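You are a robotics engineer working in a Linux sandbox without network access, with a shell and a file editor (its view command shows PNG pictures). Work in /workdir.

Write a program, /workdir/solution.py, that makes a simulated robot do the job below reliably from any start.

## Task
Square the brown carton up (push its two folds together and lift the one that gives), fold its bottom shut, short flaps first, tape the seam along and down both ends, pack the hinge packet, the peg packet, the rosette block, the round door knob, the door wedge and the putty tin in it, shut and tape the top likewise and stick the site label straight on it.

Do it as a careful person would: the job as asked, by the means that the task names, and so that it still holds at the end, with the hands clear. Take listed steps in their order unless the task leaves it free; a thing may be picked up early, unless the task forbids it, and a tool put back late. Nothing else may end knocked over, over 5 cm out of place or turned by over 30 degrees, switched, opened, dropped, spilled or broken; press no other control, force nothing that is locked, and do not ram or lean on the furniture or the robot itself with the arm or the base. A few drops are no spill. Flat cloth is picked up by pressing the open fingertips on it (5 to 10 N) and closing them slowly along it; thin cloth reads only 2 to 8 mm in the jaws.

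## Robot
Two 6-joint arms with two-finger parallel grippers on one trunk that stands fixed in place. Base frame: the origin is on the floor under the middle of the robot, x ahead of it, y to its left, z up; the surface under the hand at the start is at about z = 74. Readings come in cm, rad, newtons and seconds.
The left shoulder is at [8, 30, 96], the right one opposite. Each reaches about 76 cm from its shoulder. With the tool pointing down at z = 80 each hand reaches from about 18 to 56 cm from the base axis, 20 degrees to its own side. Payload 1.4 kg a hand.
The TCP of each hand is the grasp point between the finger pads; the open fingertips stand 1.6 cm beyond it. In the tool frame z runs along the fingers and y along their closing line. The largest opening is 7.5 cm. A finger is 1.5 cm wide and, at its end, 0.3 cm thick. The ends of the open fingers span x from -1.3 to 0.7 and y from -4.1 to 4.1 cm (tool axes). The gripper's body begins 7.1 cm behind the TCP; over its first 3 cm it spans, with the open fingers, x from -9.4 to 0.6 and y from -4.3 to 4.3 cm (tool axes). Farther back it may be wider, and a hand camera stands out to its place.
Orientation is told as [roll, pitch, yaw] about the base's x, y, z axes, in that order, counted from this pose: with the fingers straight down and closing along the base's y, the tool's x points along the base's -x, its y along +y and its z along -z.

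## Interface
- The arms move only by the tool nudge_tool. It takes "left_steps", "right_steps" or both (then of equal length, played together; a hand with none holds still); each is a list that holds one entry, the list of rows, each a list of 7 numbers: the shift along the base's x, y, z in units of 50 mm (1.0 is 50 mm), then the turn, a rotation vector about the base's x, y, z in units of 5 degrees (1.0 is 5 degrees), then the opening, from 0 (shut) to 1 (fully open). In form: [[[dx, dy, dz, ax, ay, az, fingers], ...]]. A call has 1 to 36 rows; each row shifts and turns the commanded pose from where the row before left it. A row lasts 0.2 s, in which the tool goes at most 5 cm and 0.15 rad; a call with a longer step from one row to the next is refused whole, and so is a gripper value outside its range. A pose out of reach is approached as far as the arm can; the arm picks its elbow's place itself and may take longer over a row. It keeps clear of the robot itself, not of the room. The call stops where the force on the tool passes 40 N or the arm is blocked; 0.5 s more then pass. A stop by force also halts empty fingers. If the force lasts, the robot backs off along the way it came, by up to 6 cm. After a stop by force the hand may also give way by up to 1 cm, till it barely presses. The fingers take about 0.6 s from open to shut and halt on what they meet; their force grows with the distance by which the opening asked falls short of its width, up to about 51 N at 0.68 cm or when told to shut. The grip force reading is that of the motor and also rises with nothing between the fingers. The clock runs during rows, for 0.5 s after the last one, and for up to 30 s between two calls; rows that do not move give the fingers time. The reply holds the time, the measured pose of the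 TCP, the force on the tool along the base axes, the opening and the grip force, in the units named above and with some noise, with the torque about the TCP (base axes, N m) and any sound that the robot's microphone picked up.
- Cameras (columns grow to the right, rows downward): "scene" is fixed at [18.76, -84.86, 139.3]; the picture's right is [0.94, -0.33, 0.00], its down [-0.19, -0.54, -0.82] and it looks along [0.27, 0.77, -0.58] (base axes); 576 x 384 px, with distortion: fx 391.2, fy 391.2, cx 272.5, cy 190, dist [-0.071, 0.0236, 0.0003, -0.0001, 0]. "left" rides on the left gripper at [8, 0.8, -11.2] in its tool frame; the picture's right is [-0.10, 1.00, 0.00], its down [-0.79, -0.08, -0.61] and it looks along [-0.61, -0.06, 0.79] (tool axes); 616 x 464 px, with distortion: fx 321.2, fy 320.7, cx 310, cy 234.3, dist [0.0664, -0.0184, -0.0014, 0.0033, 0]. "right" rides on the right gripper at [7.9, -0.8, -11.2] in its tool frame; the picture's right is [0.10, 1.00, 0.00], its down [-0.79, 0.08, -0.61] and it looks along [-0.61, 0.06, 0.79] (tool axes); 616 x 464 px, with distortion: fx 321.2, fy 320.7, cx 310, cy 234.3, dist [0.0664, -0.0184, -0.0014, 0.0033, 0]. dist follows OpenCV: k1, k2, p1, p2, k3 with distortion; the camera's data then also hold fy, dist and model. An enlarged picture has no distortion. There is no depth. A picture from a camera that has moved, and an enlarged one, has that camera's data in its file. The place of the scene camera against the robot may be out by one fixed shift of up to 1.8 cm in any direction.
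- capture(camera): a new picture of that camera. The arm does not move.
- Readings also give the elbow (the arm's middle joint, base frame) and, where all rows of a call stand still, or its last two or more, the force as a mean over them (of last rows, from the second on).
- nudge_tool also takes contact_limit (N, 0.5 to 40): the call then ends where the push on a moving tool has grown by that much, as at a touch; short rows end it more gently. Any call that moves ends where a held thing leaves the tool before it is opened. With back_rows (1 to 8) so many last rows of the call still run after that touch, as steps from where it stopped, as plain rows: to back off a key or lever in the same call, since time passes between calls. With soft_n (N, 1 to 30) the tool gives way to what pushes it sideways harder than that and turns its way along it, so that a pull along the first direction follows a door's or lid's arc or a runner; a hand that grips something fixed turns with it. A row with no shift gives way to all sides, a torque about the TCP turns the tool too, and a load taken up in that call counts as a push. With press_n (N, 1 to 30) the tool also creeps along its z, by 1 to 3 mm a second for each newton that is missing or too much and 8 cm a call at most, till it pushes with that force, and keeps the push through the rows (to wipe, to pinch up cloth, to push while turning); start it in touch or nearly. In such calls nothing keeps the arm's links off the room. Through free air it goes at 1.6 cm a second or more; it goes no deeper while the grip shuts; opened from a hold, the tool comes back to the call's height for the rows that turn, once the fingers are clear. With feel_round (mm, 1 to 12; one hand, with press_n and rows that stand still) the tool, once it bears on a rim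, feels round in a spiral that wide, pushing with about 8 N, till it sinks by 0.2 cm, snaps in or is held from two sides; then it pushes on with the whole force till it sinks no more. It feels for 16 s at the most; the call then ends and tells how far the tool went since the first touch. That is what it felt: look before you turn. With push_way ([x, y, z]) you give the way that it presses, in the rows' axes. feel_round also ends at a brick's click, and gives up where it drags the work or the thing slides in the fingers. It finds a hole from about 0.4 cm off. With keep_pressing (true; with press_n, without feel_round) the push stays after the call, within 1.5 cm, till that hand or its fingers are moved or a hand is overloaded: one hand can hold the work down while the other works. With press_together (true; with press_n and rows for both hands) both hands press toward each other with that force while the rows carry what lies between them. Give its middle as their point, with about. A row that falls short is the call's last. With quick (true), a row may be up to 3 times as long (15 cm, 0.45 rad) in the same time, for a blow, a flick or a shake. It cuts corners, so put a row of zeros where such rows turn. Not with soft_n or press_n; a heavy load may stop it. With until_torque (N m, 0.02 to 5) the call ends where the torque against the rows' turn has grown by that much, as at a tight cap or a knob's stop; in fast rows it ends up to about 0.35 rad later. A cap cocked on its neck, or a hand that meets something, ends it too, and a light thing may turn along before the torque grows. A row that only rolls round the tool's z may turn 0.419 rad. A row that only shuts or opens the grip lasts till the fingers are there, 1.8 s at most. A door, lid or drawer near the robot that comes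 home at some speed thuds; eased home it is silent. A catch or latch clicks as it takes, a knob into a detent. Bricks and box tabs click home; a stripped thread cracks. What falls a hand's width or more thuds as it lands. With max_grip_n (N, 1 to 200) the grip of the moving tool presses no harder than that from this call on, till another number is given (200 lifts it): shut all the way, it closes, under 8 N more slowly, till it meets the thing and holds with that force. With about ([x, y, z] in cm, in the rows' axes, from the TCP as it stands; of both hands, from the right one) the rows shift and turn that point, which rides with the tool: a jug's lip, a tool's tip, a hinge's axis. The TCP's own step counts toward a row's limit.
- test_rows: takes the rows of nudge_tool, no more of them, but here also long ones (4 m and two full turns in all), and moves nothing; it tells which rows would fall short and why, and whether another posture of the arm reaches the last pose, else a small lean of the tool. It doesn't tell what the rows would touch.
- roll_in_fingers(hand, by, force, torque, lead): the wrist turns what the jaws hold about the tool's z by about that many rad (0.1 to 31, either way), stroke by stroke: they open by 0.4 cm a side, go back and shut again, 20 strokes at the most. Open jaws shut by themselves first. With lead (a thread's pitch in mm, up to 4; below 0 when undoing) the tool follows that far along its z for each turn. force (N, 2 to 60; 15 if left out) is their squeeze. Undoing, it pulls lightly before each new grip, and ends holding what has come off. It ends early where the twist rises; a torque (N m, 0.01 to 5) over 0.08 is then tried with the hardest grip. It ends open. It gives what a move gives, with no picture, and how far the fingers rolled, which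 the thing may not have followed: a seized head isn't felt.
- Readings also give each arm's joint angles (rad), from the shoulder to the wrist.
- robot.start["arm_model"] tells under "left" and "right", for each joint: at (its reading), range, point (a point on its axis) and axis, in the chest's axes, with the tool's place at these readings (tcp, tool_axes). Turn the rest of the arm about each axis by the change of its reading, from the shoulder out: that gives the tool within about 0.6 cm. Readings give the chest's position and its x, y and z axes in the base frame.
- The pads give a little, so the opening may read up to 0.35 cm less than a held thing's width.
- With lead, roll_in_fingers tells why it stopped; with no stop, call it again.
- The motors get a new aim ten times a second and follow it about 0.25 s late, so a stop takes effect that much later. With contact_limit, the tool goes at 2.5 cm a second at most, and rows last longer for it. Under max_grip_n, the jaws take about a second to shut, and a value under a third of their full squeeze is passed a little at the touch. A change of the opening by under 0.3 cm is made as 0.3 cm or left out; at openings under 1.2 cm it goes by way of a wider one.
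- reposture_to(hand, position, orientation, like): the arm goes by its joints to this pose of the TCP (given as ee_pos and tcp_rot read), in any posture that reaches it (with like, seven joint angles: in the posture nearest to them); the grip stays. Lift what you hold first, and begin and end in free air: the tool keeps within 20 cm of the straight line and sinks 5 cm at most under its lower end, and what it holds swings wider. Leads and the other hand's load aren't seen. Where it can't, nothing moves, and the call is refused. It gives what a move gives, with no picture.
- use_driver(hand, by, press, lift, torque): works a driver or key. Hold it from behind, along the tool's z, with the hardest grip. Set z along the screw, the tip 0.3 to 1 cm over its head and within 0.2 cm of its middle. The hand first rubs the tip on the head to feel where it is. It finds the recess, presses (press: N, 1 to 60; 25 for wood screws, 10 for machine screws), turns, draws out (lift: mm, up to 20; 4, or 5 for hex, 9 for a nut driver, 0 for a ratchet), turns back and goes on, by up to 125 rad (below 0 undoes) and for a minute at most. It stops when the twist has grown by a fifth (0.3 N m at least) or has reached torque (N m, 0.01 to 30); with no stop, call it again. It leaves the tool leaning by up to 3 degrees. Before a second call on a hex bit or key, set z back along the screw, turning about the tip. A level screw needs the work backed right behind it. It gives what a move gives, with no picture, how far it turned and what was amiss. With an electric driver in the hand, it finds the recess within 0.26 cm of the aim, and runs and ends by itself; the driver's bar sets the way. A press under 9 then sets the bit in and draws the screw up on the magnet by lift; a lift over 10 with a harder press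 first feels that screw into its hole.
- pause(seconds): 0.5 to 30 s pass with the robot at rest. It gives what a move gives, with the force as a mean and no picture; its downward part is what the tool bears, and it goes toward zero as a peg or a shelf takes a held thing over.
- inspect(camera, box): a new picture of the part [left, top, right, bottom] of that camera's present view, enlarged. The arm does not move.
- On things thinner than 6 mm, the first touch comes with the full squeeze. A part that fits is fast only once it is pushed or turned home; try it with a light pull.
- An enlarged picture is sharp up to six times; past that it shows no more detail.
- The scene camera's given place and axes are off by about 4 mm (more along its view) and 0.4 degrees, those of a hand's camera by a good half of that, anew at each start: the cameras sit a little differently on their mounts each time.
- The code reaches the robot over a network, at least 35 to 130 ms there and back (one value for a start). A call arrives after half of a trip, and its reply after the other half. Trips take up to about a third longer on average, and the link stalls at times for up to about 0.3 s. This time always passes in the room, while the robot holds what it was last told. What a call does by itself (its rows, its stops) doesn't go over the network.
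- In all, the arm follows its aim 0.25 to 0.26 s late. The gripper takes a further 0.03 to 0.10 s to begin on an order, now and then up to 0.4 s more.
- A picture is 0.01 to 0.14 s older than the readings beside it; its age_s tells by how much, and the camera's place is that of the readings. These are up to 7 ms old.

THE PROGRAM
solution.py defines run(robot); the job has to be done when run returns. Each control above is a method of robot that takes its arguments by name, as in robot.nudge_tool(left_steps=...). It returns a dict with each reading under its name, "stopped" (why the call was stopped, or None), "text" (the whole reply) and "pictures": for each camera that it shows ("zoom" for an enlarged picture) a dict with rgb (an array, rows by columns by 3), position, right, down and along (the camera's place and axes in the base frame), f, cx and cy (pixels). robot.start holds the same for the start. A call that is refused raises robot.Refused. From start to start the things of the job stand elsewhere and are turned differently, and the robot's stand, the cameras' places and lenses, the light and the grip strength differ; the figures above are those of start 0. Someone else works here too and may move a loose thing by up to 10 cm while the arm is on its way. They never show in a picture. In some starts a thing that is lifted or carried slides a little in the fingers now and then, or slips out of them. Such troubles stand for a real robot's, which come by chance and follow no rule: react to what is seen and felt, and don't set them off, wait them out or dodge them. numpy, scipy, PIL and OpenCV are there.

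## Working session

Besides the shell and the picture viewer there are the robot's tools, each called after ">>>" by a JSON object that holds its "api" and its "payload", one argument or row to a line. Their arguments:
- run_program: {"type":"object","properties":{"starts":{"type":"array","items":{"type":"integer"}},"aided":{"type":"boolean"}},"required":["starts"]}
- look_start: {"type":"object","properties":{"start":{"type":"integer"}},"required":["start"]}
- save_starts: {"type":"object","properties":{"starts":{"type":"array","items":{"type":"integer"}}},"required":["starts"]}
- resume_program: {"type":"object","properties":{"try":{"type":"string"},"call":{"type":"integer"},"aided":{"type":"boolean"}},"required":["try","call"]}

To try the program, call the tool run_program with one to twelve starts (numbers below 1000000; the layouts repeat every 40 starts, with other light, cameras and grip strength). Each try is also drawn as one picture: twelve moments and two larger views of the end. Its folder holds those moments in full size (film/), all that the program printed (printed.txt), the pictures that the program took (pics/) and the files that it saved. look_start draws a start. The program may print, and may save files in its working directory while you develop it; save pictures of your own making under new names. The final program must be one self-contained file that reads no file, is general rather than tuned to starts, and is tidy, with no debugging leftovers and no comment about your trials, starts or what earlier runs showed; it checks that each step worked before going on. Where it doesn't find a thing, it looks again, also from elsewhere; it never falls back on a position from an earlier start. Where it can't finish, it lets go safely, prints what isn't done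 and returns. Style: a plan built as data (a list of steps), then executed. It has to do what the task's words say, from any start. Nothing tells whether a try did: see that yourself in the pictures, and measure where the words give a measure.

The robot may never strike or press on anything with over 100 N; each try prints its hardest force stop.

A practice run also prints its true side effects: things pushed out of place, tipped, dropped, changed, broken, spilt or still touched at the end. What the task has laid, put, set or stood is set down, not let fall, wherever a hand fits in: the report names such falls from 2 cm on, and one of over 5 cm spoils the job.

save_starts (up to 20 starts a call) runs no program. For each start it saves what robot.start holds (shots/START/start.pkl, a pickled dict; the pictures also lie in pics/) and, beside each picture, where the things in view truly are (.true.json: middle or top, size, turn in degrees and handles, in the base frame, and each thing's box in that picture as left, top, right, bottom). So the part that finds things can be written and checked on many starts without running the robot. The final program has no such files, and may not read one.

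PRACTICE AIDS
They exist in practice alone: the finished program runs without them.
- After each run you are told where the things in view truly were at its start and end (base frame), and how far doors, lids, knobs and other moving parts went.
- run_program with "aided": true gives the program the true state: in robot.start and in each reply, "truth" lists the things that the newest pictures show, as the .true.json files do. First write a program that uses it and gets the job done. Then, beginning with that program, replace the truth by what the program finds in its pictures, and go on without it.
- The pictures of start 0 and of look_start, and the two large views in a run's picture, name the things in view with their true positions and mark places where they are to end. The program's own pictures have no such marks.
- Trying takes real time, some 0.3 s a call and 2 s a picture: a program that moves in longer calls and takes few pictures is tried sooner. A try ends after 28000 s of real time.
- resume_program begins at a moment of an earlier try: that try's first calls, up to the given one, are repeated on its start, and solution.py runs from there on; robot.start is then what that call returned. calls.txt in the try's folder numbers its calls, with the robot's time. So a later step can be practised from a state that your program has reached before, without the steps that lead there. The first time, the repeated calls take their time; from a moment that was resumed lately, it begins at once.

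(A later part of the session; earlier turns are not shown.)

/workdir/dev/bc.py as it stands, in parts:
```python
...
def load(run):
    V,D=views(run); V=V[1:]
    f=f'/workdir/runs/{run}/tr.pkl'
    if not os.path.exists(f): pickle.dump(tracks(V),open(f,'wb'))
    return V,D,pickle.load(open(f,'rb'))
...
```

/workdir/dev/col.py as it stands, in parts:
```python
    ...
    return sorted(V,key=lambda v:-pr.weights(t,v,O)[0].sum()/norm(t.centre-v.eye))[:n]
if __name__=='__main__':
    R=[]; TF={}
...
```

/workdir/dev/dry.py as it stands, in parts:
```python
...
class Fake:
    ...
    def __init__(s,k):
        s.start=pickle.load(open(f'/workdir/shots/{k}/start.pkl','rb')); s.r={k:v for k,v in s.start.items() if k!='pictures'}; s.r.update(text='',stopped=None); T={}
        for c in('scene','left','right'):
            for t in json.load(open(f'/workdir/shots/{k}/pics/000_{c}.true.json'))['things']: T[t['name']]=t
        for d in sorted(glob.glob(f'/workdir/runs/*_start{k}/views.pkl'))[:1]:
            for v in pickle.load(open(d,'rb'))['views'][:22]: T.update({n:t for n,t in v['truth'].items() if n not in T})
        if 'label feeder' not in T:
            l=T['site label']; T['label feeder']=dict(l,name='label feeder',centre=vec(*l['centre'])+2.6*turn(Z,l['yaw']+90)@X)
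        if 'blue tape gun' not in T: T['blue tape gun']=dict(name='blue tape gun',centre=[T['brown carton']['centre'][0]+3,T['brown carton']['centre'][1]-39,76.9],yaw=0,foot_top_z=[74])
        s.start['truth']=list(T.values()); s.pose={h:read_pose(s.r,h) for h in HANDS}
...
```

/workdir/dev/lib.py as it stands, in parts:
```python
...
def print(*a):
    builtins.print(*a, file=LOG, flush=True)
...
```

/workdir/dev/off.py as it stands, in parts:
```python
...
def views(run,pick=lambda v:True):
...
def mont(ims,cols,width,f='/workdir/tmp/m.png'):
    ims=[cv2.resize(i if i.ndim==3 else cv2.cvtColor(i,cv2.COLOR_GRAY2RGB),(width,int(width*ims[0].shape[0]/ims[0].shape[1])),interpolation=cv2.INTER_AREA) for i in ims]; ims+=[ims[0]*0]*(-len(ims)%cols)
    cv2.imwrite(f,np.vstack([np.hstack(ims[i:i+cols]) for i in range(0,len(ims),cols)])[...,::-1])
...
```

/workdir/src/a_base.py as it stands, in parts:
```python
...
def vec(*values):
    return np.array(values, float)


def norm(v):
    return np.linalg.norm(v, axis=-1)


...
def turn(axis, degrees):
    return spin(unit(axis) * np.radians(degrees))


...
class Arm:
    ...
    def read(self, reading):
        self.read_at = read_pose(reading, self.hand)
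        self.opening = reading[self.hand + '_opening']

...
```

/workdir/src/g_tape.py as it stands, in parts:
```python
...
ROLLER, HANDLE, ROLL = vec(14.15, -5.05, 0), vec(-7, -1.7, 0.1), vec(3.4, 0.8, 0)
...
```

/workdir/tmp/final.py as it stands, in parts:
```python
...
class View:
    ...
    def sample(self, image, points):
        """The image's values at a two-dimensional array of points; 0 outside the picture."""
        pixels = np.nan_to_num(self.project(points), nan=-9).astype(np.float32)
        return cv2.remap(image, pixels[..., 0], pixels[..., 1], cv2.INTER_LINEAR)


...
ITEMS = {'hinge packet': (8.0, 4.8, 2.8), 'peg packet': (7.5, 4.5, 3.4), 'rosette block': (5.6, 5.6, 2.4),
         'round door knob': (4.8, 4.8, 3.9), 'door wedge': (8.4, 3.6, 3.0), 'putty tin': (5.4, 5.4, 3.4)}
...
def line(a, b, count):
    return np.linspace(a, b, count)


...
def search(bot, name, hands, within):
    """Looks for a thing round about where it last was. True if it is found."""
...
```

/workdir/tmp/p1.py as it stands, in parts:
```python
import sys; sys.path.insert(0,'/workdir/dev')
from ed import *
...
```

```bash
cd /workdir; cat > dev/lays.py <<'E'
import sys; sys.path.insert(0,'/workdir/dev')
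from off import *
import re
def layout(k):
    T={}
    for c in('scene','left','right'):
        for t in json.load(open(f'/workdir/shots/{k}/pics/000_{c}.true.json'))['things']: T[t['name']]=t
    for d in sorted(glob.glob(f'/workdir/runs/*_start{k}/views.pkl'))[:1]:
        for v in pickle.load(open(d,'rb'))['views'][:22]: T.update({n:t for n,t in v['truth'].items() if n not in T})
    return T
def edges_of(k):
    E=[]
    for f in glob.glob('/workdir/runs/*_start*/log.txt'):
        if int(re.search(r'start(\d+)',f)[1])%40==k:
            m=re.search(r'edges \[ *([-\d.]+) +([-\d.]+) +([-\d.]+)\]',open(f).read(3000))
            if m: E.append([float(x) for x in m.groups()])
    return np.median(E,0) if E else None
if __name__=='__main__':
    L={}
    for k in range(28):
        if k in (10,19): continue
        L[k]=(layout(k),edges_of(k))
    for k in (10,19): L[k]=(layout(k),edges_of(k))
    pickle.dump(L,open('/workdir/tmp/layouts.pkl','wb'))
E
timeout 500 python3 dev/lays.py; cat > tmp/drawl.py <<'E'
import sys; sys.path.insert(0,'/workdir/dev')
from off import *
L=pickle.load(open('/workdir/tmp/layouts.pkl','rb')); ims=[]; s=2.2
def px(p): return np.int32([(70-p[1])*s*16,(100-p[0])*s*16])
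def rect(im,c,size,yaw,col):
    P=[px(vec(*c[:2],0)+turn(Z,yaw)@vec(a*size[0]/2,b*size[1]/2,0)) for a,b in((1,1),(1,-1),(-1,-1),(-1,1))]; cv2.fillConvexPoly(im,np.array(P),col,cv2.LINE_AA,4)
for k in sorted(L):
    T,e=L[k]; im=np.full((int(90*s),int(145*s),3),255,np.uint8)
    if e is not None: rect(im,((e[0]+100)/2,(e[1]+e[2])/2),(100-e[0],e[2]-e[1]),0,(225,225,225))
    rect(im,(2.5,0),(29,91),0,(120,120,140))
    c=T['brown carton']; m=vec(*c['centre'])+8.5*turn(Z,c['yaw'])@X; rect(im,m,(27,41),c['yaw']+90,(200,160,110))
    for n,col in zip(ITEMS,[(0,0,255),(0,160,0),(140,60,30),(0,0,0),(230,200,100),(255,0,0)]):
        if n in T: rect(im,T[n]['centre'],ITEMS[n],T[n]['yaw'],col)
    g=T.get('blue tape gun')
    if g: F=turn(Z,g['yaw']); gc=vec(*g['centre']); rect(im,gc+F@vec(-9,-1.7,0),(12.5,3),g['yaw'],(0,80,255)); cv2.circle(im,tuple(px(gc+F@ROLL)),int(5.5*s*16),(255,140,0),-1,cv2.LINE_AA,4); rect(im,gc+F@vec(11,-4,0),(8,3),g['yaw'],(255,140,0))
    l=T['site label']; rect(im,vec(*l['centre'])+2.6*turn(Z,l['yaw']+90)@X,(12,11.8),l['yaw']+90,(60,60,70)); rect(im,l['centre'],(11.4,7.6),l['yaw']+90,(255,255,255))
    f=T.get('carton leaflet')
    if f: rect(im,f['centre'],f['size'],f['yaw'],(170,200,230))
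    cv2.putText(im,f"{k} {c['yaw']+90:.0f}",(3,14),0,.5,(200,0,0),1,cv2.LINE_AA); cv2.line(im,tuple(px((100,0))//16),tuple(px((10,0))//16),(180,180,180)); ims.append(cv2.copyMakeBorder(im,1,1,1,1,cv2.BORDER_CONSTANT))
    print(k,m[:2].round(),round(c['yaw']+90),e, 'leaf',(np.round(f['centre']),np.round(f['size']),round(f['yaw'])) if f else '')
mont(ims,5,320)
E
timeout 100 python3 tmp/drawl.py
```

```text
0 [44. -4.] 0 [ 22. -69.  56.] leaf 
1 [53. -1.] 8 [ 33. -64.  61.] leaf 
2 [54. 10.] 0 [ 32. -53.  72.] leaf 
3 [42.  3.] -9 [ 26. -58.  66.] leaf (array([79.,  8., 87.]), array([42., 19., 26.]), -95)
4 [44.  0.] 0 [ 24. -63.  61.] leaf 
5 [47. 19.] 4 [ 24. -51.  74.] leaf 
6 [45.  7.] 6 [ 29. -58.  66.] leaf 
7 [38. 16.] 0 [ 19. -50.  74.] leaf 
8 [45. -1.] 23 [ 24.5 -65.   59.5] leaf 
9 [50. 14.] 2 [ 32. -50.  76.] leaf 
10 [40.  6.] 7 [ 24. -60.  65.] leaf 
11 [50. 12.] -10 [ 28. -54.  70.] leaf 
12 [41. -1.] 18 [ 25. -66.  58.] leaf 
13 [44. -8.] -4 [ 23. -69.  56.] leaf 
14 [54.  1.] 7 [ 24. -64.  60.] leaf 
15 [44.  7.] 21 [ 24.5 -53.   72. ] leaf 
16 [45.  5.] 21 [ 28. -59.  66.] leaf 
17 [41.  2.] 27 [ 24. -66.  59.] leaf 
18 [43. 10.] 3 [ 24. -52.  72.] leaf 
19 [44. 15.] 16 [ 20.5 -54.5  70. ] leaf 
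20 [39. 11.] 11 [ 24. -54.  68.] leaf 
21 [44. -8.] -13 [ 20. -69.  55.] leaf 
22 [46. -7.] -7 [ 29. -72.  53.] leaf 
23 [54. 14.] -20 [ 28. -50.  74.] leaf 
24 [40. 14.] 22 [ 18. -51.  74.] leaf 
25 [47. -6.] 25 [ 29. -70.  55.] leaf 
26 [42. 10.] -6 [ 23. -55.  69.] leaf 
27 [46.  5.] 34 [ 25. -60.  65.] leaf 
```

View /workdir/tmp/m.png

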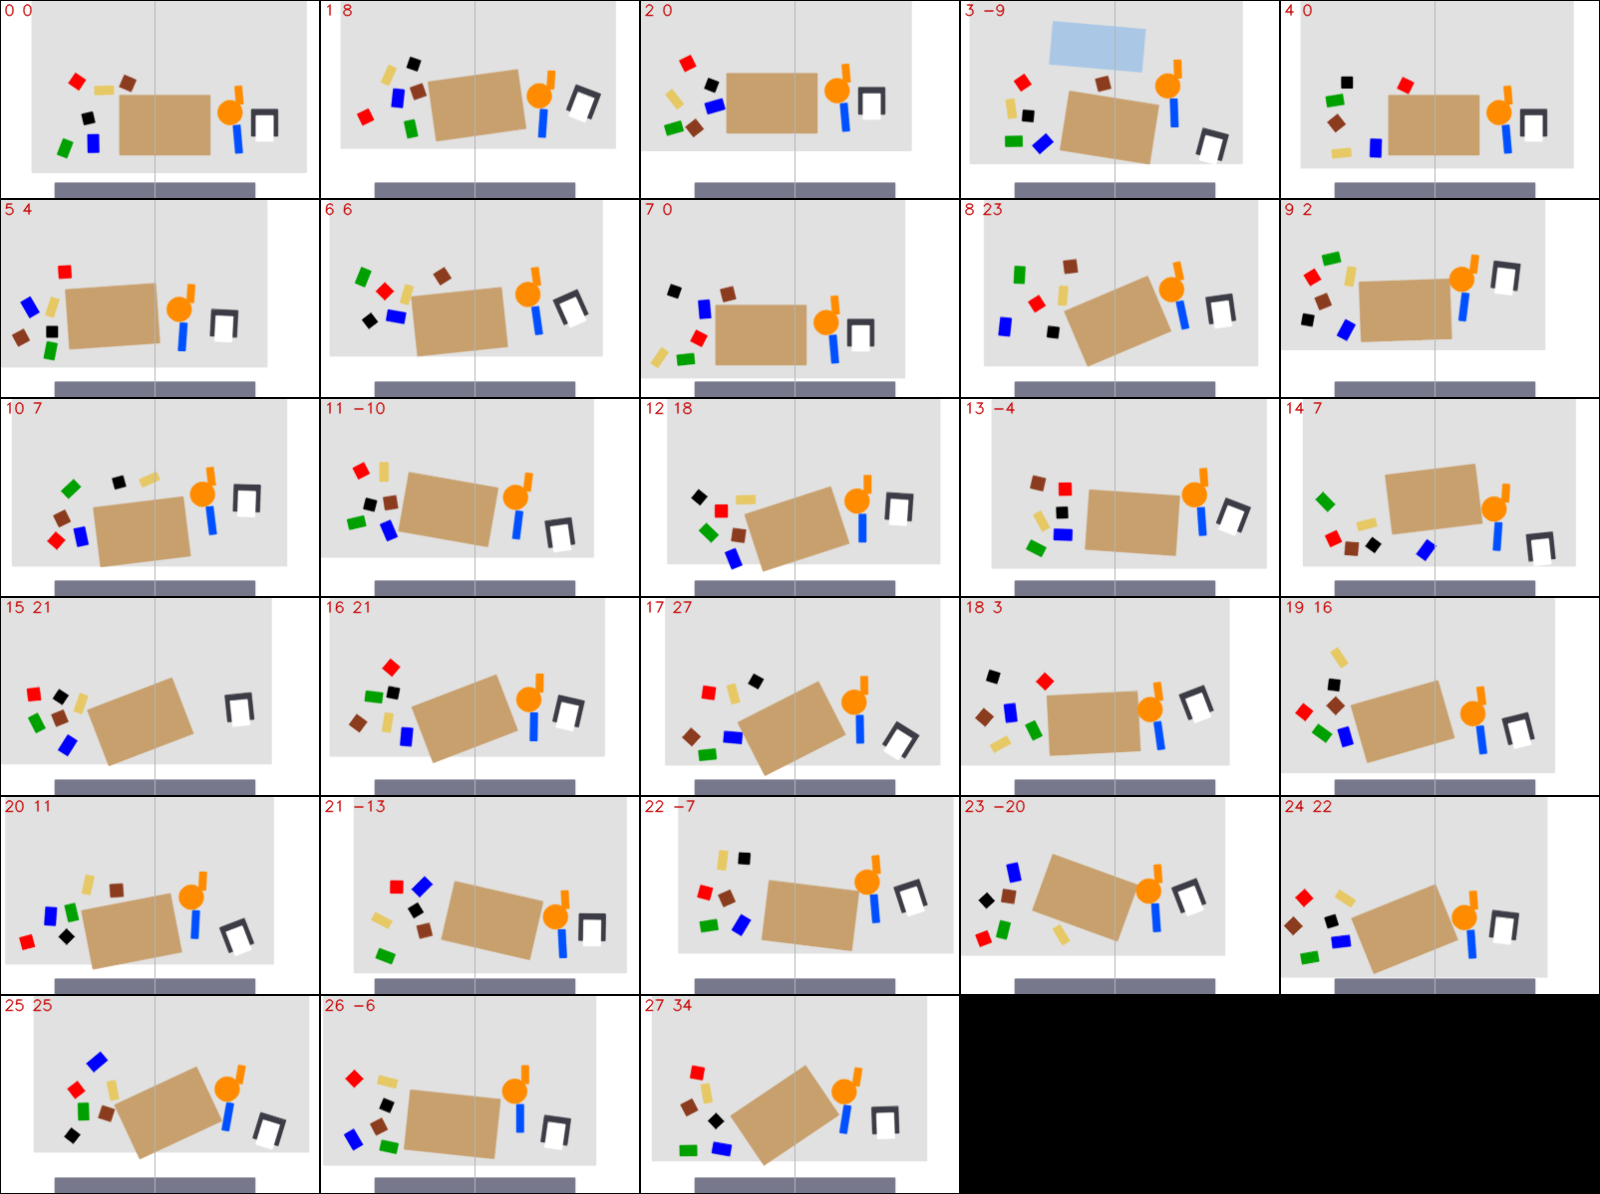

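```bash
cd /workdir; grep -n -i -l -E "def .*(drag|slide)" dev/*.py src_old1/*.py src_old2/*.py; cat dev/x3.py; cat dev/aid.py | cut -c1-220
```

```text
src_old2/h_pack.py
def probe(bot):
    name = 'rosette block'; find(bot, name, hands=['left'])
    for grip in ((0, 50, 0), (0, 45, 0), (0, 30, 0), (0, 10, 0)):
        thing = bot.things[name]; thing.yaw = wrap(thing.yaw, 90)
        travel(bot, left=(*hovering(thing, grip, 0), 1))
        bot.go('left', holding(thing, grip, 6), holding(thing, grip, 3), settle=2)
        bot.go('left', holding(thing, grip, 0), step=1, settle=1); show(bot, 'low', ['left']); bot.look('left'); bot.robot.capture(camera='scene')
        for up in (-0.5, -1, -1.5, -2, -3):
            bot.go('left', holding(thing, grip, up), step=0.5, rest=1); p, R = bot.left.pose()
            note(grip, up, 'lowest', (p + 1.6 * R[:, 2] + 0.6 * R[:, 0])[2] - TABLE, bot.left.felt().round(1), bot.robot.reply['left_contact_force'])
        bot.look('left')
        bot.go('left', holding(thing, grip, 6))
    raise Stop
def run(robot): dev_play(robot, [('x', [(always, probe)] * 40)], 1)


# ================================================================ DEV ONLY
import builtins, resource, copy, glob, pickle, time, traceback
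np.set_printoptions(precision=2, suppress=True, linewidth=170, legacy='1.25')
DRY = globals().get('DRY', False)
LOG = open('log.txt', 'w'); LAG = open('lag.txt', 'w')
import sys, types
SOL = sys.modules['sol'] = types.ModuleType('sol')
for _c in (Thing, Carton, Label): _c.__module__ = 'sol'; setattr(SOL, _c.__name__, _c)
def note(*a):
    builtins.print(*[round(float(v), 2) if isinstance(v, (float, np.floating)) else v for v in a], file=LOG, flush=True)
class Proxy:
    def __init__(s, robot):
        s.robot, s.start, s.Refused = robot, robot.start, robot.Refused
        s.truth, s.fresh, s.calls, s.last, s.t, s.reply = {}, {}, 0, 0, robot.start['t'], robot.start
        s.take(robot.start)
    def take(s, r):
        if r.get('truth'):
            s.fresh = {t['name']: t for t in r['truth']}; s.truth.update(s.fresh)
        if 'left_ee_pos' in r:
            s.t, s.last, s.reply = r['t'], s.calls, r
            odd = [l for l in r['text'].split('\n') if l and not l.startswith(('t:', 'left_', 'right_', 'chest', 'stops so far', 'left joints allow', 'right joints allow'))]
            if odd: note('   !! t=%.0f' % s.t, ' | '.join(odd)[:240], '||', r['stopped'] or '')
        return r
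    def __getattr__(s, name):
        def call(**k):
            try: r = getattr(s.robot, name)(**k)
            except s.Refused as e: note('   !! REFUSED', name, str(e)[:200]); raise
            s.calls += 1
            return s.take(r)
        return call
VIEWS = []
class DevBot(Bot):
    def look(b, camera):
        v = Bot.look(b, camera)
        v.truth, v.t, v.tag, v.sum = b.robot.fresh, b.robot.t, b.known.get('tag'), int(v.rgb.sum())
        VIEWS.append(v)
        if 'survey' not in b.known and len(VIEWS) > 22: VIEWS[:-30] = [o if isinstance(o, dict) else light(o) for o in VIEWS[:-30]]
        for old in VIEWS[22:-8]: getattr(old, 'maps', {}).clear()
        return v
    def send(b, goals):
        b.goal = {h: g[-1] for h, g in goals.items()}
        return Bot.send(b, goals)
    def take(b, reply):
        Bot.take(b, reply)
        for h, (p, R, _) in getattr(b, 'goal', {}).items() if not DRY else ():
            a = b.arm[h]; d, r = norm(p - a.read_at[0]), np.degrees(norm(rotvec(R @ a.read_at[1].T)))
            if d > 2.5 or r > 6 or reply['stopped']: builtins.print(b.robot.calls, f"t={reply['t']:.1f}", b.known.get('tag'), h, f'dp={d:.1f} dR={r:.1f}', np.degrees(joints(h, p, R)[0] - joints(h, *a.read_at)[0]).round(1
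        return reply
    def solve(b, hand, p, R, opening):
        if DRY: DRY(b, hand, p, R, opening)
        return Bot.solve(b, hand, p, R, opening) if not DRY else joints(hand, p, R)[0]
def show(b, tag='', hands=HANDS):
    if DRY: return
    for h in hands:
        a = b.arm[h]; p, R = a.pose(); r = b.robot.reply
        note(f"[{tag}] t={b.robot.t:.0f} {h[0]} p={p.round(1)} dp={(p - a.aim[0]).round(1)} dR={np.degrees(rotvec(R @ a.aim[1].T)).round(0)} P={a.felt().round(1)} op={a.opening} q={np.degrees(a.angles()).round().astype(i
def light(v):
    if isinstance(v, dict): return v
    w = copy.copy(v); w.rgb = w.free = w.maps = None; w.shape = v.rgb.shape if v.rgb is not None else v.shape
    return w.__dict__
class Stop(BaseException): pass
class Merit(float): pass
_merit_of = merit_of
def merit_of(*a):
    m = Merit(_merit_of(*a)); m.parts = np.round(a[:3], 2); return m
def dev_play(robot, plan, attempts=3):
    global ATTEMPTS, recover
    ATTEMPTS = attempts
    P = Proxy(robot); b = DevBot(P); first = [0]; snaps = {}
    if P.t > .2:
        found = [(abs(t - P.t) + sum(norm(v['at'][h] - b.arm[h].read_at[0]) for h in HANDS), -i, t, f)
                 for i, f in enumerate(sorted(glob.glob('/workdir/runs/*/index.pkl'))) for t, v in pickle.load(open(f, 'rb')).items()]
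        gap, _, t, f = min(found); S = pickle.load(open(f.replace('index', 'state'), 'rb'))[t]
        note('resumed', f, t, gap, S['name'])
        for h in HANDS: b.arm[h].__dict__.update(S['arms'][h])
        b.known, first[0], P.calls, P.truth = S['known'], S['k'] + 1, S['call'], {**S['truth'], **P.truth}
        b.things, b.lost = S['things'], S.get('lost', {})
        first[0] = globals().get('FIRST', first[0]); b.known['mend'] = S['name'].startswith('FAILED')
    def snap(k, name):
        known = {n: v for n, v in b.known.items() if n not in ('survey', 'last views')}
        snaps[P.t] = copy.deepcopy(dict(at={h: b.arm[h].read_at[0] for h in HANDS}, arms={h: b.arm[h].__dict__ for h in HANDS}, known=known, things=b.things, lost=b.lost, k=k, name=name, call=P.last, truth=P.truth))
    def wrap_step(k, step, k0):
        def action(b, *args):
            b.known['tag'] = step.__name__; t0 = time.process_time(); first[0] = 0
            try: step(b, *args)
            except Exception as e:
                note('FAILED in', k, step.__name__, 't=%.0f call=%d' % (P.t, P.last), repr(e), '' if isinstance(e, Trouble) else traceback.format_exc()[-600:], '|', ' < '.join(f'{f.name}:{f.lineno}' for f in traceback.ex
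                if DRY: builtins.print('FAILED in', step.__name__, traceback.format_exc()[-700:] if not isinstance(e, Trouble) else e); raise Stop
                snap(k0[0] - 1, 'FAILED ' + step.__name__); show(b, 'fail'); P.capture(camera='scene')
                if not isinstance(e, (Trouble, P.Refused)) or P.t > globals().get('LIMIT', 3000): raise Stop
                raise
            note(f'== {k} {step.__name__} t={P.t:.1f} call={P.last} cpu={time.process_time() - t0:.0f} mb={resource.getrusage(0).ru_maxrss // 1024}')
            if DRY: DRY(b, None, step.__name__)
            elif k >= 0: snap(k, step.__name__)
        return action
    k, k0, plain = 0, [0], recover; recover = wrap_step(-1, plain, k0)
    try:
        for aim, steps in plan:
            k0[0] = k; wrapped = [((lambda b, c=c, i=k + i: i >= first[0] and c(b)), wrap_step(k + i, a, k0), *args) for i, (c, a, *args) in enumerate(steps)]
            k += len(steps)
            if k <= first[0]: continue
            if b.known.pop('mend', False): wrapped.insert(0, (lambda b, once=[1]: once and once.pop(), recover))
            trouble = carry_out(b, aim, wrapped)
            if trouble:
                note('GAVE UP', aim, repr(trouble))
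                if not isinstance(trouble, Doubt): break
        else: wrap_step(k, let_go, k0)(b); note('ALL DONE')
    except (Stop, Trouble): pass
    recover = plain
    if not DRY:
        pickle.dump(snaps, open('state.pkl', 'wb')); pickle.dump({t: dict(at=v['at']) for t, v in snaps.items()}, open('index.pkl', 'wb'))
        pickle.dump(dict(views=[light(v) for v in VIEWS], truth=P.truth, offset={h: b.arm[h].offset for h in HANDS}), open('views.pkl', 'wb'))
```

```bash
cd /workdir; cat src/h_pack.py
```

```text
# ---------------------------------------------------------------- packing

# Where each thing goes, across and along the carton, what it lies on, and how far it is slid along to get there.
# The short flaps must be able to dip in.
SLOTS = {'hinge packet': (-3.1, 1.0, None, 0), 'peg packet': (3.1, 0, None, 1.7),
         'rosette block': (-2.9, -7.5, None, 0), 'door wedge': (3.3, -7.9, None, 1.7),
         'round door knob': (3.1, 0, 'peg packet', 0), 'putty tin': (-3.1, 0, 'hinge packet', 0)}
BOTTOM_LAYER = [name for name, slot in SLOTS.items() if not slot[2]]
AFTER = {'peg packet': ['door wedge'], 'round door knob': BOTTOM_LAYER, 'putty tin': BOTTOM_LAYER}


def holding(thing, grip, up=0.0, twist=0.0):
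    """The tool pose for a grip (turn against the thing, lean, how far short of its middle) on a thing."""
    yaw, lean, short = grip
    F = turn(Z, thing.yaw + yaw + twist)
    R = F @ rpy(0, -lean)
    pads = level(thing.centre, thing.foot + up + max(0.5, lean / 10 - 4.5) + cos(lean) + 0.7 * sin(lean)) - short * F @ X
    return pads - 0.6 * R[:, 2], R


def hovering(thing, grip, twist):
    """Over a grip, and so far back that the camera has the thing in view."""
    yaw, lean, short = grip
    return holding(thing, (yaw, lean, short + max(0, lean - 25) / 6), 6, twist)


def grips(thing):
    """All grips across a thing, those nearest to its middle first."""
    period, spare = min(TURNS[thing.name], 180) or 15, (thing.size[0] / 2 - 1.3) * bool(TURNS[thing.name])
    found = []
    for yaw in range(0, 360, period):
        heavy = 1.4 * cos(yaw) * (thing.name == 'door wedge')
        found += [(abs(short - heavy) + abs(lean - 20) / 15, (yaw, lean, short)) for lean in range(0, 56, 5)
                  for short in np.arange(-4, 5) * 0.65 if abs(short) <= spare and abs(short - heavy) < 2.7]
    return [grip for _, grip in sorted(found)]


def free_grip(bot, thing, grip, twist=0.0, spare=0.5):
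    """Whether the open hand can come down on a thing, with room to spare."""
    blocks = blocks_of(bot, thing.name)
    poses = [holding(thing, grip, 0, twist), holding(thing, grip, 6, twist), hovering(thing, grip, twist)]
    beyond = [(p + 2.5 * spare * unit(p - vec(6, 30, 96)), R) for p, R in poses]
    return reach('left', poses + beyond) > spare / 8 and all(clearance(bot, 'left', pose, 7.5, blocks) > spare for pose in poses)


def way_in(box, name, grip):
    """The poses by which the hand lowers a thing into its slot, leaning a little away from the nearer wall."""
    across, along, under, slide = SLOTS[name]
    foot = TABLE + 2 * CARD + (ITEMS[under][2] if under else 0)
    slot = Thing(ITEMS[name], box.place + box.axes @ vec(across, along, 0), box.yaw - 90 - grip[0], foot, name)
    p, R = holding(slot, grip)
    rise, tilt, way = TABLE + 21 - foot, -9 if across > 0 else 6, []
    for up in (*line(rise, 2.8, 7), *[0.6] * bool(slide), 0):
        inward, tilted = (np.interp(up, [2, 9, rise], values) for values in ([0, across - 1.5, across - 1], [tilt, -10, -22]))
        way.append((p + box.axes @ vec(-inward, slide * bool(up), up), turn(box.axes[:, 1], tilted) @ R))
    return way, slot


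def walls_of(box):
    u, v = line(0, 1, 24)[:, None, None], line(0, 1, 11)[:, None]
    return balls(np.vstack([(a + (b - a) * u + (d - a) * v).reshape(-1, 3) for a, b, _, d in box.panels()[:8]]), CARD / 2)


def packing_grips(box, thing):
    """The grips with which the hand fits into the open carton, down to the thing's slot."""
    walls = walls_of(box)

    @cache
    def room_for(lean, short):
        way = way_in(box, thing.name, (0, lean, short))[0]
        hands = [body('left', joints('left', *pose)[0], thing.size[1] + 0.9) for pose in way]
        return min(20 * reach('left', way), *(gap(hand, walls) for hand in hands)) if hands[-1][36, 1] < box.place[1] + LONG else -9

    enough = min(0.45, max(room_for(*grip[1:]) for grip in grips(thing)) - 0.2)
    return [grip for grip in grips(thing) if room_for(*grip[1:]) > enough]


def require_hold(bot, name):
    require(abs(bot.left.opening - ITEMS[name][1] + 0.15) < 0.6, f'the {name} is not in the fingers')


def take(bot, name, grip, twist=0.0):
    """Grips a thing with the left hand and lifts it."""
    def plan():
        thing = bot.things[name]
        require(free_grip(bot, thing, grip, twist, 0.05), f'the {name} cannot be taken as it lies now', Shifted)
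        return dict(left=(*hovering(thing, grip, twist), 1)), thing

    _, thing = approach(bot, name, plan)
    bot.known['target'] = name
    bot.go('left', holding(thing, grip, 6, twist), holding(thing, grip, 3, twist), settle=2)
    bot.go('left', holding(thing, grip, 0, twist), step=1, settle=1)
    low = bot.left.aim[0]
    bot.feel_down('left')
    sunk = bot.left.pose()[0][2] - low[2]
    note('sunk', sunk)
    require(sunk < 0.7, f'the fingers have come down on the {name}')
    bot.go('left', (low + (sunk + 0.3) * Z, None, None, NONE), (None, None, 0), rest=4)
    show(bot, 'low', ['left'])
    spy_item(bot, name, 'shut', thing)
    require_hold(bot, name)
    p, R = holding(thing, grip)
    ends = [(thing.centre + thing.axes @ X * end * (thing.size[0] - thing.size[1]) / 2 - p) @ R for end in (-1, 1)]
    bot.left.hold(name, balls(ends, thing.size[1] / 2))
    bot.known['taken'] = grip, thing.varied([0, 0, twist])
    del bot.things[name]
    bot.go('left', holding(thing, grip, 6, twist), step=2)


def release(bot, name):
    bot.feel_down('left')
    bot.left.hold(None)
    bot.go('left', (None, None, (ITEMS[name][1] + 0.9) / 7.5, NONE), rest=3)


def set_down(bot, grip, place):
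    travel(bot, left=(*holding(place, grip, 6), 0))
    bot.go('left', holding(place, grip, 2), settle=2)
    bot.go('left', holding(place, grip, 0), step=0.6)
    spy_item(bot, place.name, 'down', place)
    release(bot, place.name)
    bot.things[place.name] = place
    bot.go('left', holding(place, grip, 6))


def set_by(bot, name, grip, twist):
    """Moves a thing to the nearest place that is out of the way and from which it can be packed."""
    thing, (front, _, left) = bot.things[name], bot.known['edges']
    box = Carton(bot.known['work place'], 0, lower=[90] * 4) if lying(bot) else bot.things['carton']
    wanted, blocks = packing_grips(box, thing), blocks_of(bot, name) + [work_room(bot)]
    places = [Thing(thing.size, vec(6, 30, 0) + turn(Z, bearing) @ X * radius, bearing + angle - grip[0], name=name)
              for radius in range(24, 50, 2) for bearing in range(-10, 61, 5) for angle in (0, 30, -30)]
    places = [place for place in places if place.centre[0] > front + 5 and place.centre[1] < left - 7
              and norm(place.centre - thing.centre) > 2]
    places.sort(key=lambda place: norm(place.centre - thing.centre) - 10 * min(7.5, room(balls([place.centre], 0), blocks)))
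    for place in places:
        if free_grip(bot, place, grip, spare=1.0) and any(free_grip(bot, place, later, spare=1.1) for later in wanted[:12]):
            break
    else:
        raise Trouble(f'there is no room to set the {name} by')
    note('set by', name, grip, twist, place.centre, place.yaw)
    take(bot, name, grip, twist)
    set_down(bot, grip, place)


def work_room(bot):
    return Thing((34, 40, 20), bot.known['work place'])


def put_in(bot, name, grip):
    """Takes a thing and sets it down in its slot."""
    def plan():
        way = way_in(bot.things['carton'], name, grip)[0]
        return dict(left=(*way[0], 0), right=(*bot.right.aim, 1)), way

    note('put in', name, grip)
    take(bot, name, grip)
    _, way = approach(bot, 'carton', plan, refine=False)
    bot.go('left', *way[:7], step=2, settle=2)
    spy_item(bot, name, 'above', way_in(bot.things['carton'], name, grip)[1])
    bot.go('left', *way[7:], step=0.6)
    spy_item(bot, name, 'down', way_in(bot.things['carton'], name, grip)[1]); show(bot, 'down', ['left'])
    release(bot, name)
    bot.go('left', (way[-1][0] + 2.5 * Z,), *way[5::-1], step=2)
    spy_item(bot, name, 'in', way_in(bot.things['carton'], name, grip)[1]); spy(bot, 'in')


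def any_grip(bot, thing, spare):
    """A grip and a twist against it with which the thing can be taken at all, if there is one."""
    options = ((grip, twist) for twist in (0, 15, -15, 25, -25) for grip in grips(thing))
    return next((option for option in options if free_grip(bot, thing, *option, spare)), None)


def hook(thing, aside, lean):
    """The pose with the fingertips hooked over a thing's far top edge, and the way in which they draw it."""
    out, wedge = turn(Z, heading(thing.centre - vec(6, 30, 0)) + aside) @ X, thing.name == 'door wedge'
    ray = thing.centre - 1.8 * wedge * thing.axes[:, 0] + line(NONE, 7 * out, 71)
    edge = ray[thing.distance(ray) < 0][-1]
    height = np.interp((edge - thing.centre) @ thing.axes[:, 0], [-4.2, 4.2], [3.4, 0.3]) if wedge else thing.size[2]
    R = rpy(0, -lean, heading(out))
    return tip(level(edge + 1.5 * out, TABLE + max(1, height - (63 - lean) / 20)), R), R, -out


def drag(bot, name):
    """Draws a thing that is too far off for a grip toward the arm."""
    def merit(option):
        p, R, way = option
        blocks, track = blocks_of(bot, name), line(NONE, 8 * way, 5)
        free = [clearance(bot, 'left', (p + shift, R), 2.3, blocks, -1) + 1 for shift in track]
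        free.append(room(balls(bot.things[name].centre + track[1:], 4), blocks) + 1)
        return 10 * min(0.15, reach('left', [(p - 0.8 * way, R)])) + 0.3 * min(2, *free)

    def plan():
        p, R, way = max((hook(bot.things[name], aside, lean) for aside in (0, 12, -12, 25, -25) for lean in range(40, 61, 4)), key=merit)
        return dict(left=(p + 7 * way + 5 * Z, R, 1)), p, way

    _, p, way = approach(bot, name, plan)
    bot.known['target'] = name
    bot.go('left', (p + 3 * way + 5 * Z, None, 0.3), (p + 2 * Z,), step=1.5, settle=1)
    show(bot, 'over', ['left'])
    bot.go('left', (p,), (p, None, None, 2 * way - 3 * Z), (p + 8 * way,), step=0.4, rest=1)
    show(bot, 'drawn', ['left'])
    bot.go('left', (None, None, None, NONE), (p + 8 * way + 5 * Z,), step=1.5)
    bot.things[name] = bot.things[name].varied([*8 * way[:2], 0])
    find(bot, name, hands=['left'])


def bring_nearer(bot, things):
    """Makes one of the things easier to take: sets it by, or drags the nearest one where none can be gripped."""
    for spare in (0.5, 0.2):
        for thing in things:
            grip = any_grip(bot, thing, spare)
            if grip:
                return set_by(bot, thing.name, *grip)
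    drag(bot, things[0].name)


def clear_work_place(bot):
    """Sets by what lies where the carton is to be made up."""
    for name in [*ITEMS] * 4:
        if work_room(bot).distance(bot.things[name].centre) < 0:
            with suppress(Shifted):
                bring_nearer(bot, [bot.things[name]])


def pack_one(bot):
    """Packs the nearest thing whose turn it is. Where none can be taken as it lies, one is first brought nearer."""
    find(bot, 'carton')
    for _ in range(8):
        waiting = [bot.things[name] for name in ITEMS if name in bot.things]
        due = [thing for thing in waiting if not any(name in bot.things for name in AFTER.get(thing.name, ()))]
        due.sort(key=lambda thing: norm(thing.centre - vec(6, 30, TABLE)))
        with suppress(Shifted):
            for thing in due:
                for grip in packing_grips(bot.things['carton'], thing):
                    if free_grip(bot, thing, grip):
                        return put_in(bot, thing.name, grip)
            bring_nearer(bot, due)
    raise Trouble('the things cannot be brought within reach')
```

View /workdir/runs/113_start22/film.png

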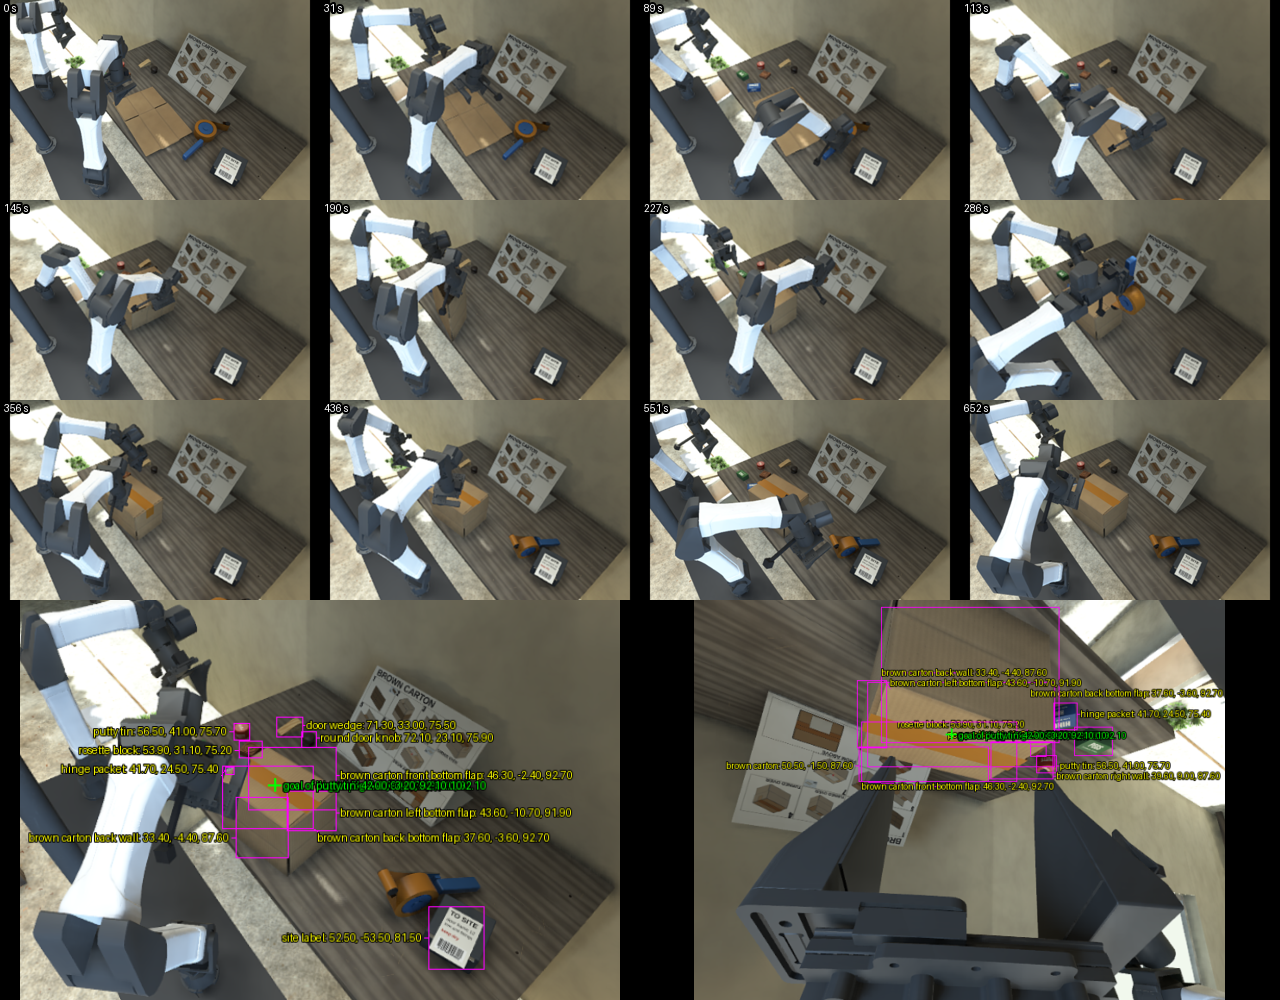

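```bash
cd /workdir; awk '/== 20 /,0' runs/113_start22/log.txt | cut -c1-230 | head -40; grep -l "gun has slipped" runs/*/log.txt | while read f; do echo $f $(grep -m1 "gun has slipped" $f | cut -c1-50) $(grep -m1 "gun has slipped" $f | sed 's/.*|//' | sed 's/:[0-9]*//g') $(tail -1 $f | cut -c1-60); done
```

```text
== 20 hold_down t=388.5 call=180 cpu=0 mb=500
   seen gun [ 31.8 -66.4] 9 m=0.08[ 0.4   0.83 70.11] | err [ 0.4 -0.4] 3
   seen gun [ 31.7 -66.2] 7 m=0.01[ 0.24  0.69 38.16] | err [ 0.3 -0.2] 1
   <taken> t=404  centre err [-0.2  0.2  0. ] rot [ 0. -0. -1.]
== 21 fetch_gun t=406.1 call=190 cpu=1 mb=500
   !! t=413 heard: thud | stopped in row 27 (right hand): the held thing left the tool; the commanded pose is now the measured one || stopped in row 27 (right hand): the held thing left the tool; the commanded pose is now the meas
FAILED in 22 lay_tape t=413 call=191 Trouble('the gun has slipped from the fingers')  | lose:313 < send:293 < send:2450 < move:338 < travel:843 < lay_tape:1823
[fail] t=413 l p=[41.7  2.3 94.2] dp=[0. 0. 0.] dR=[0. 0. 0.] P=[0. 0. 0.] op=4.86 q=[ 30  21  93  37  58 -42] lag=[0 0 0 0 0 0]
[fail] t=413 r p=[ 45.9 -28.3 121.3] dp=[0. 0. 0.] dR=[0. 0. 0.] P=[0. 0. 0.] op=0.0 q=[ -1 -25 121 -11  84  12] lag=[0 0 0 0 0 0]
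   seen gun [ 56.2 -15.8] -28 m=-0.07[ 0.17  0.64 29.29] | err [ 0.7 28.6] 176
   seen gun [ 55.1 -37.5] -96 m=-0.14[  0.18   0.28 155.87] | err [-0.4  6.8] 107
FAILED in -1 recover t=530 call=249 Trouble('the gun is not found')  | require:38 < recover:2302
[fail] t=530 l p=[25.4 41.1 98.8] dp=[-0.4  0.2 -0. ] dR=[ 0.  2. -1.] P=[ 1.  -0.5 -0.4] op=7.47 q=[-25 -14 115  66  91 -21] lag=[ 1 -2  1 -2  0  2]
[fail] t=530 r p=[ 25.3 -40.9  99.2] dp=[-0.5  0.   0.3] dR=[-0.  1.  1.] P=[ 1.4 -0.4 -3.3] op=7.5 q=[-25 -15 114  67  90 -21] lag=[ 1 -1  2 -3  1  2]
   seen gun [ 53.2 -15.2] -30 m=0.00[ 0.29  0.5  18.72] | err [-2.3 29.1] 173
   seen xy=[42.3 -4.6] yaw=8 skew=-1 up=[90 90 90 90] m=-1.00 | err [-0.3  0.4] -1 sk 0 fl [-5 -6  0  0] lo [0 0 0 0]
   seen xy=[42.3 -4.6] yaw=8 skew=-1 up=[90 90 90 90] m=-1.00 | err [-0.3  0.4] -1 sk 0 fl [-5 -6  0  0] lo [0 3 0 0]
   seen xy=[42.3 -4.6] yaw=8 skew=-1 up=[90 90 90 90] m=-1.00 | err [-0.3  0.3] -1 sk 0 fl [-5 -6  0  0] lo [0 0 0 0]
   seen xy=[42.3 -4.6] yaw=8 skew=-1 up=[90 90 90 90] m=-1.00 | err [-0.3  0.3] -1 sk 0 fl [-5 -6  0  0] lo [0 0 0 0]
   seen xy=[40.3 -4.5] yaw=7 skew=5 up=[90 90 90 90] m=-0.09[  0.14   0.7  442.22] | err [-2.3  0.5] -1 sk 7 fl [-5 -6  0  0] lo [0 0 0 0] DZ=4.7 TILT=90
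   seen xy=[45.8 -1.7] yaw=66 skew=10 up=[90 90 90 90] m=-0.16[  0.08   0.72 478.68] | err [3.3 3.3] 58 sk 12 fl [-5 -6  0  0] lo [0 0 0 0]
   seen xy=[42.5 -0.7] yaw=97 skew=-24 up=[90 90 90 90] m=-0.10[  0.14   0.68 476.4 ] | err [-0.1  4.3] 89 sk -22 fl [-5 -6  0  0] lo [0 0 0 0]
   seen xy=[42.3 -4.6] yaw=-37 skew=-1 up=[90 90 90 90] m=-1.00 | err [-0.3  0.3] -46 sk 0 fl [-5 -6  0  0] lo [0 0 0 0]
   seen xy=[42.3 -4.6] yaw=8 skew=-1 up=[90 90 90 90] m=-1.00 | err [-0.3  0.3] -1 sk 0 fl [-5 -6  0  0] lo [0 0 0 0]
FAILED in -1 recover t=626 call=287 Trouble('the carton is not found')  | require:38 < find:1181 < recover:2308
[fail] t=626 l p=[ 37.3  23.5 103.6] dp=[-0.1  0.4 -0.4] dR=[2. 1. 2.] P=[-0.2  0.1  3. ] op=7.47 q=[ -1   5  89  78  51 -76] lag=[-1  1 -1  2 -3 -3]
[fail] t=626 r p=[ 21.2 -16.8 109. ] dp=[-0.1 -0.   0.3] dR=[ 0. -0. -0.] P=[ 1.1  0.6 -2.6] op=7.5 q=[ 45 -29 103  74  98  13] lag=[ 0 -1  0 -1  0  0]
GAVE UP tape the bottom down its other end Trouble('the carton is not found')
runs/092_start3/log.txt FAILED in 11 lay_tape t=363 Trouble('the tape gun require < lay_tape [fail] t=363 r p=[ 38.5 -26.1 118.3] dp=[0.5 0. 2.3] dR=[ 1
runs/092_start9/log.txt FAILED in 11 lay_tape t=294 Trouble('the tape gun require < lay_tape [fail] t=294 r p=[ 38.4 -26.6 118.6] dp=[ 0.4 -0. 1.7] dR=
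runs/097_start9/log.txt FAILED in 13 probe t=320 call=160 Trouble('the gun lose < send < send < move < go < probe GAVE UP x Trouble('the gun has slipped from the fingers')
runs/101_start13/log.txt FAILED in 39 lay_tape t=968 call=420 Trouble('the lose < send < send < move < travel < lay_tape GAVE UP fold the top shut and tape its seam Trouble('the gun
runs/111_start89/log.txt FAILED in 38 fetch_gun t=1045 call=537 Trouble('th lose < send < send < move < go < take_gun < fetch_gun ALL DONE
runs/113_start22/log.txt FAILED in 22 lay_tape t=413 call=191 Trouble('the lose < send < send < move < travel < lay_tape GAVE UP tape the bottom down its other end Trouble('the cart
runs/113_start26/log.txt FAILED in 53 return_gun t=1182 call=592 Trouble('t lose < send < send < move < go < lay_gun < return_gun ALL DONE
```

```bash
cd /workdir; grep -H -A2 "has slipped" runs/{09[89],1[01]?}_*/log.txt | awk '/FAILED/{split($1,a,"/"); n=$0; sub(/.*Trouble\(.the /,"",n); sub(/ has slipped.*/,"",n); w=$0; sub(/.*\| /,"",w); gsub(/:[0-9]+/,"",w); sub(/lose < send < send < move < /,"",w); printf "%s %s | %s", a[2], n, w} /\[fail\].* l p=/{m=$0; sub(/.* l p=/,"",m); sub(/ dp.*/,"",m); printf " L%s", m} /\[fail\].* r p=/{m=$0; sub(/.* r p=/,"",m); sub(/ dp.*/,"",m); print " R" m}'; ls -d runs/1[01]?_* | wc -l; grep -l "ALL DONE" runs/1[01]?_*/log.txt | wc -l; python3 - <<'E'
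import pickle
for r in ('113_start22','101_start13'):
    try: print(r, pickle.load(open(f'/workdir/runs/{r}/views.pkl','rb'))['truth']['blue tape gun'])
    except Exception as e:
        import sys; sys.path.insert(0,'/workdir/dev'); from off import *
        print(r, pickle.load(open(f'/workdir/runs/{r}/views.pkl','rb'))['truth']['blue tape gun'])
E
```

```text
101_start13 gun | travel < lay_tape L[40.2  4.8 85.8] R[ 39.6 -30.1 110.3]
111_start87 hinge packet | travel < approach < put_in < pack_one L[54.1 31.7 95.8] R[ 27.6 -20.5 103. ]
111_start89 peg packet | travel < approach < put_in < pack_one L[54.  24.6 95.8] R[ 30.4 -19.2 103.3]
111_start89 gun | go < take_gun < fetch_gun L[43.6  1.5 86. ] R[ 32.8 -51.1  86.7]
111_start90 hinge packet | travel < approach < put_in < pack_one L[ 37.6  33.5 101. ] R[ 25.6 -20.4 102.4]
111_start99 rosette block | travel < approach < put_in < pack_one L[51.3 54.6 82.3] R[ 25.4 -19.2 103.2]
113_start22 gun | travel < lay_tape L[41.7  2.3 94.2] R[ 45.9 -28.3 121.3]
113_start24 door wedge | go < take < put_in < pack_one L[53.2 38.1 82. ] R[ 25.8 -18.1 103.4]
113_start24 putty tin | go < take < put_in < pack_one L[47.3 53.3 81.9] R[ 24.3 -18.7 102.8]
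113_start26 gun | go < lay_gun < return_gun L[ 27.4  21.3 103.3] R[ 47.9 -20.7  81.5]
51
28
113_start22 {'name': 'blue tape gun', 'centre': [57.1, -41.6, 78.9], 'size': [30.7, 12.5, 5.8], 'yaw': 160.0, 'tilt': 90, 'foot_top_z': [67.6, 90.3], 'handles': [[65.8, -44.8, 77.2]]}
101_start13 {'name': 'blue tape gun', 'centre': [40.1, -44.3, 80.6], 'size': [30.7, 12.5, 5.8], 'yaw': 89.0, 'tilt': 90, 'foot_top_z': [73.2, 88.1], 'handles': [[39.9, -53.4, 83.1]]}
```

```bash
cd /workdir; cat > tmp/g22.py <<'E'
import sys; sys.path.insert(0,'dev')
from off import *
V,D=views('113_start22',lambda v:v.t>413 and 'blue tape gun' in v.truth)
c=vec(*D['truth']['blue tape gun']['centre'])
R=sorted(V,key=lambda v:-(v.sample(v.free,np.array([[c+d*X for d in range(-12,13,2)]]))>0).mean()/norm(c-v.eye))[:4]
W,_=views('113_start22',lambda v:v.tag=='park_gun')
mont([v.rgb for v in R+W[:2]],3,530)
E
timeout 300 python3 tmp/g22.py
```

```text
(no output)
```

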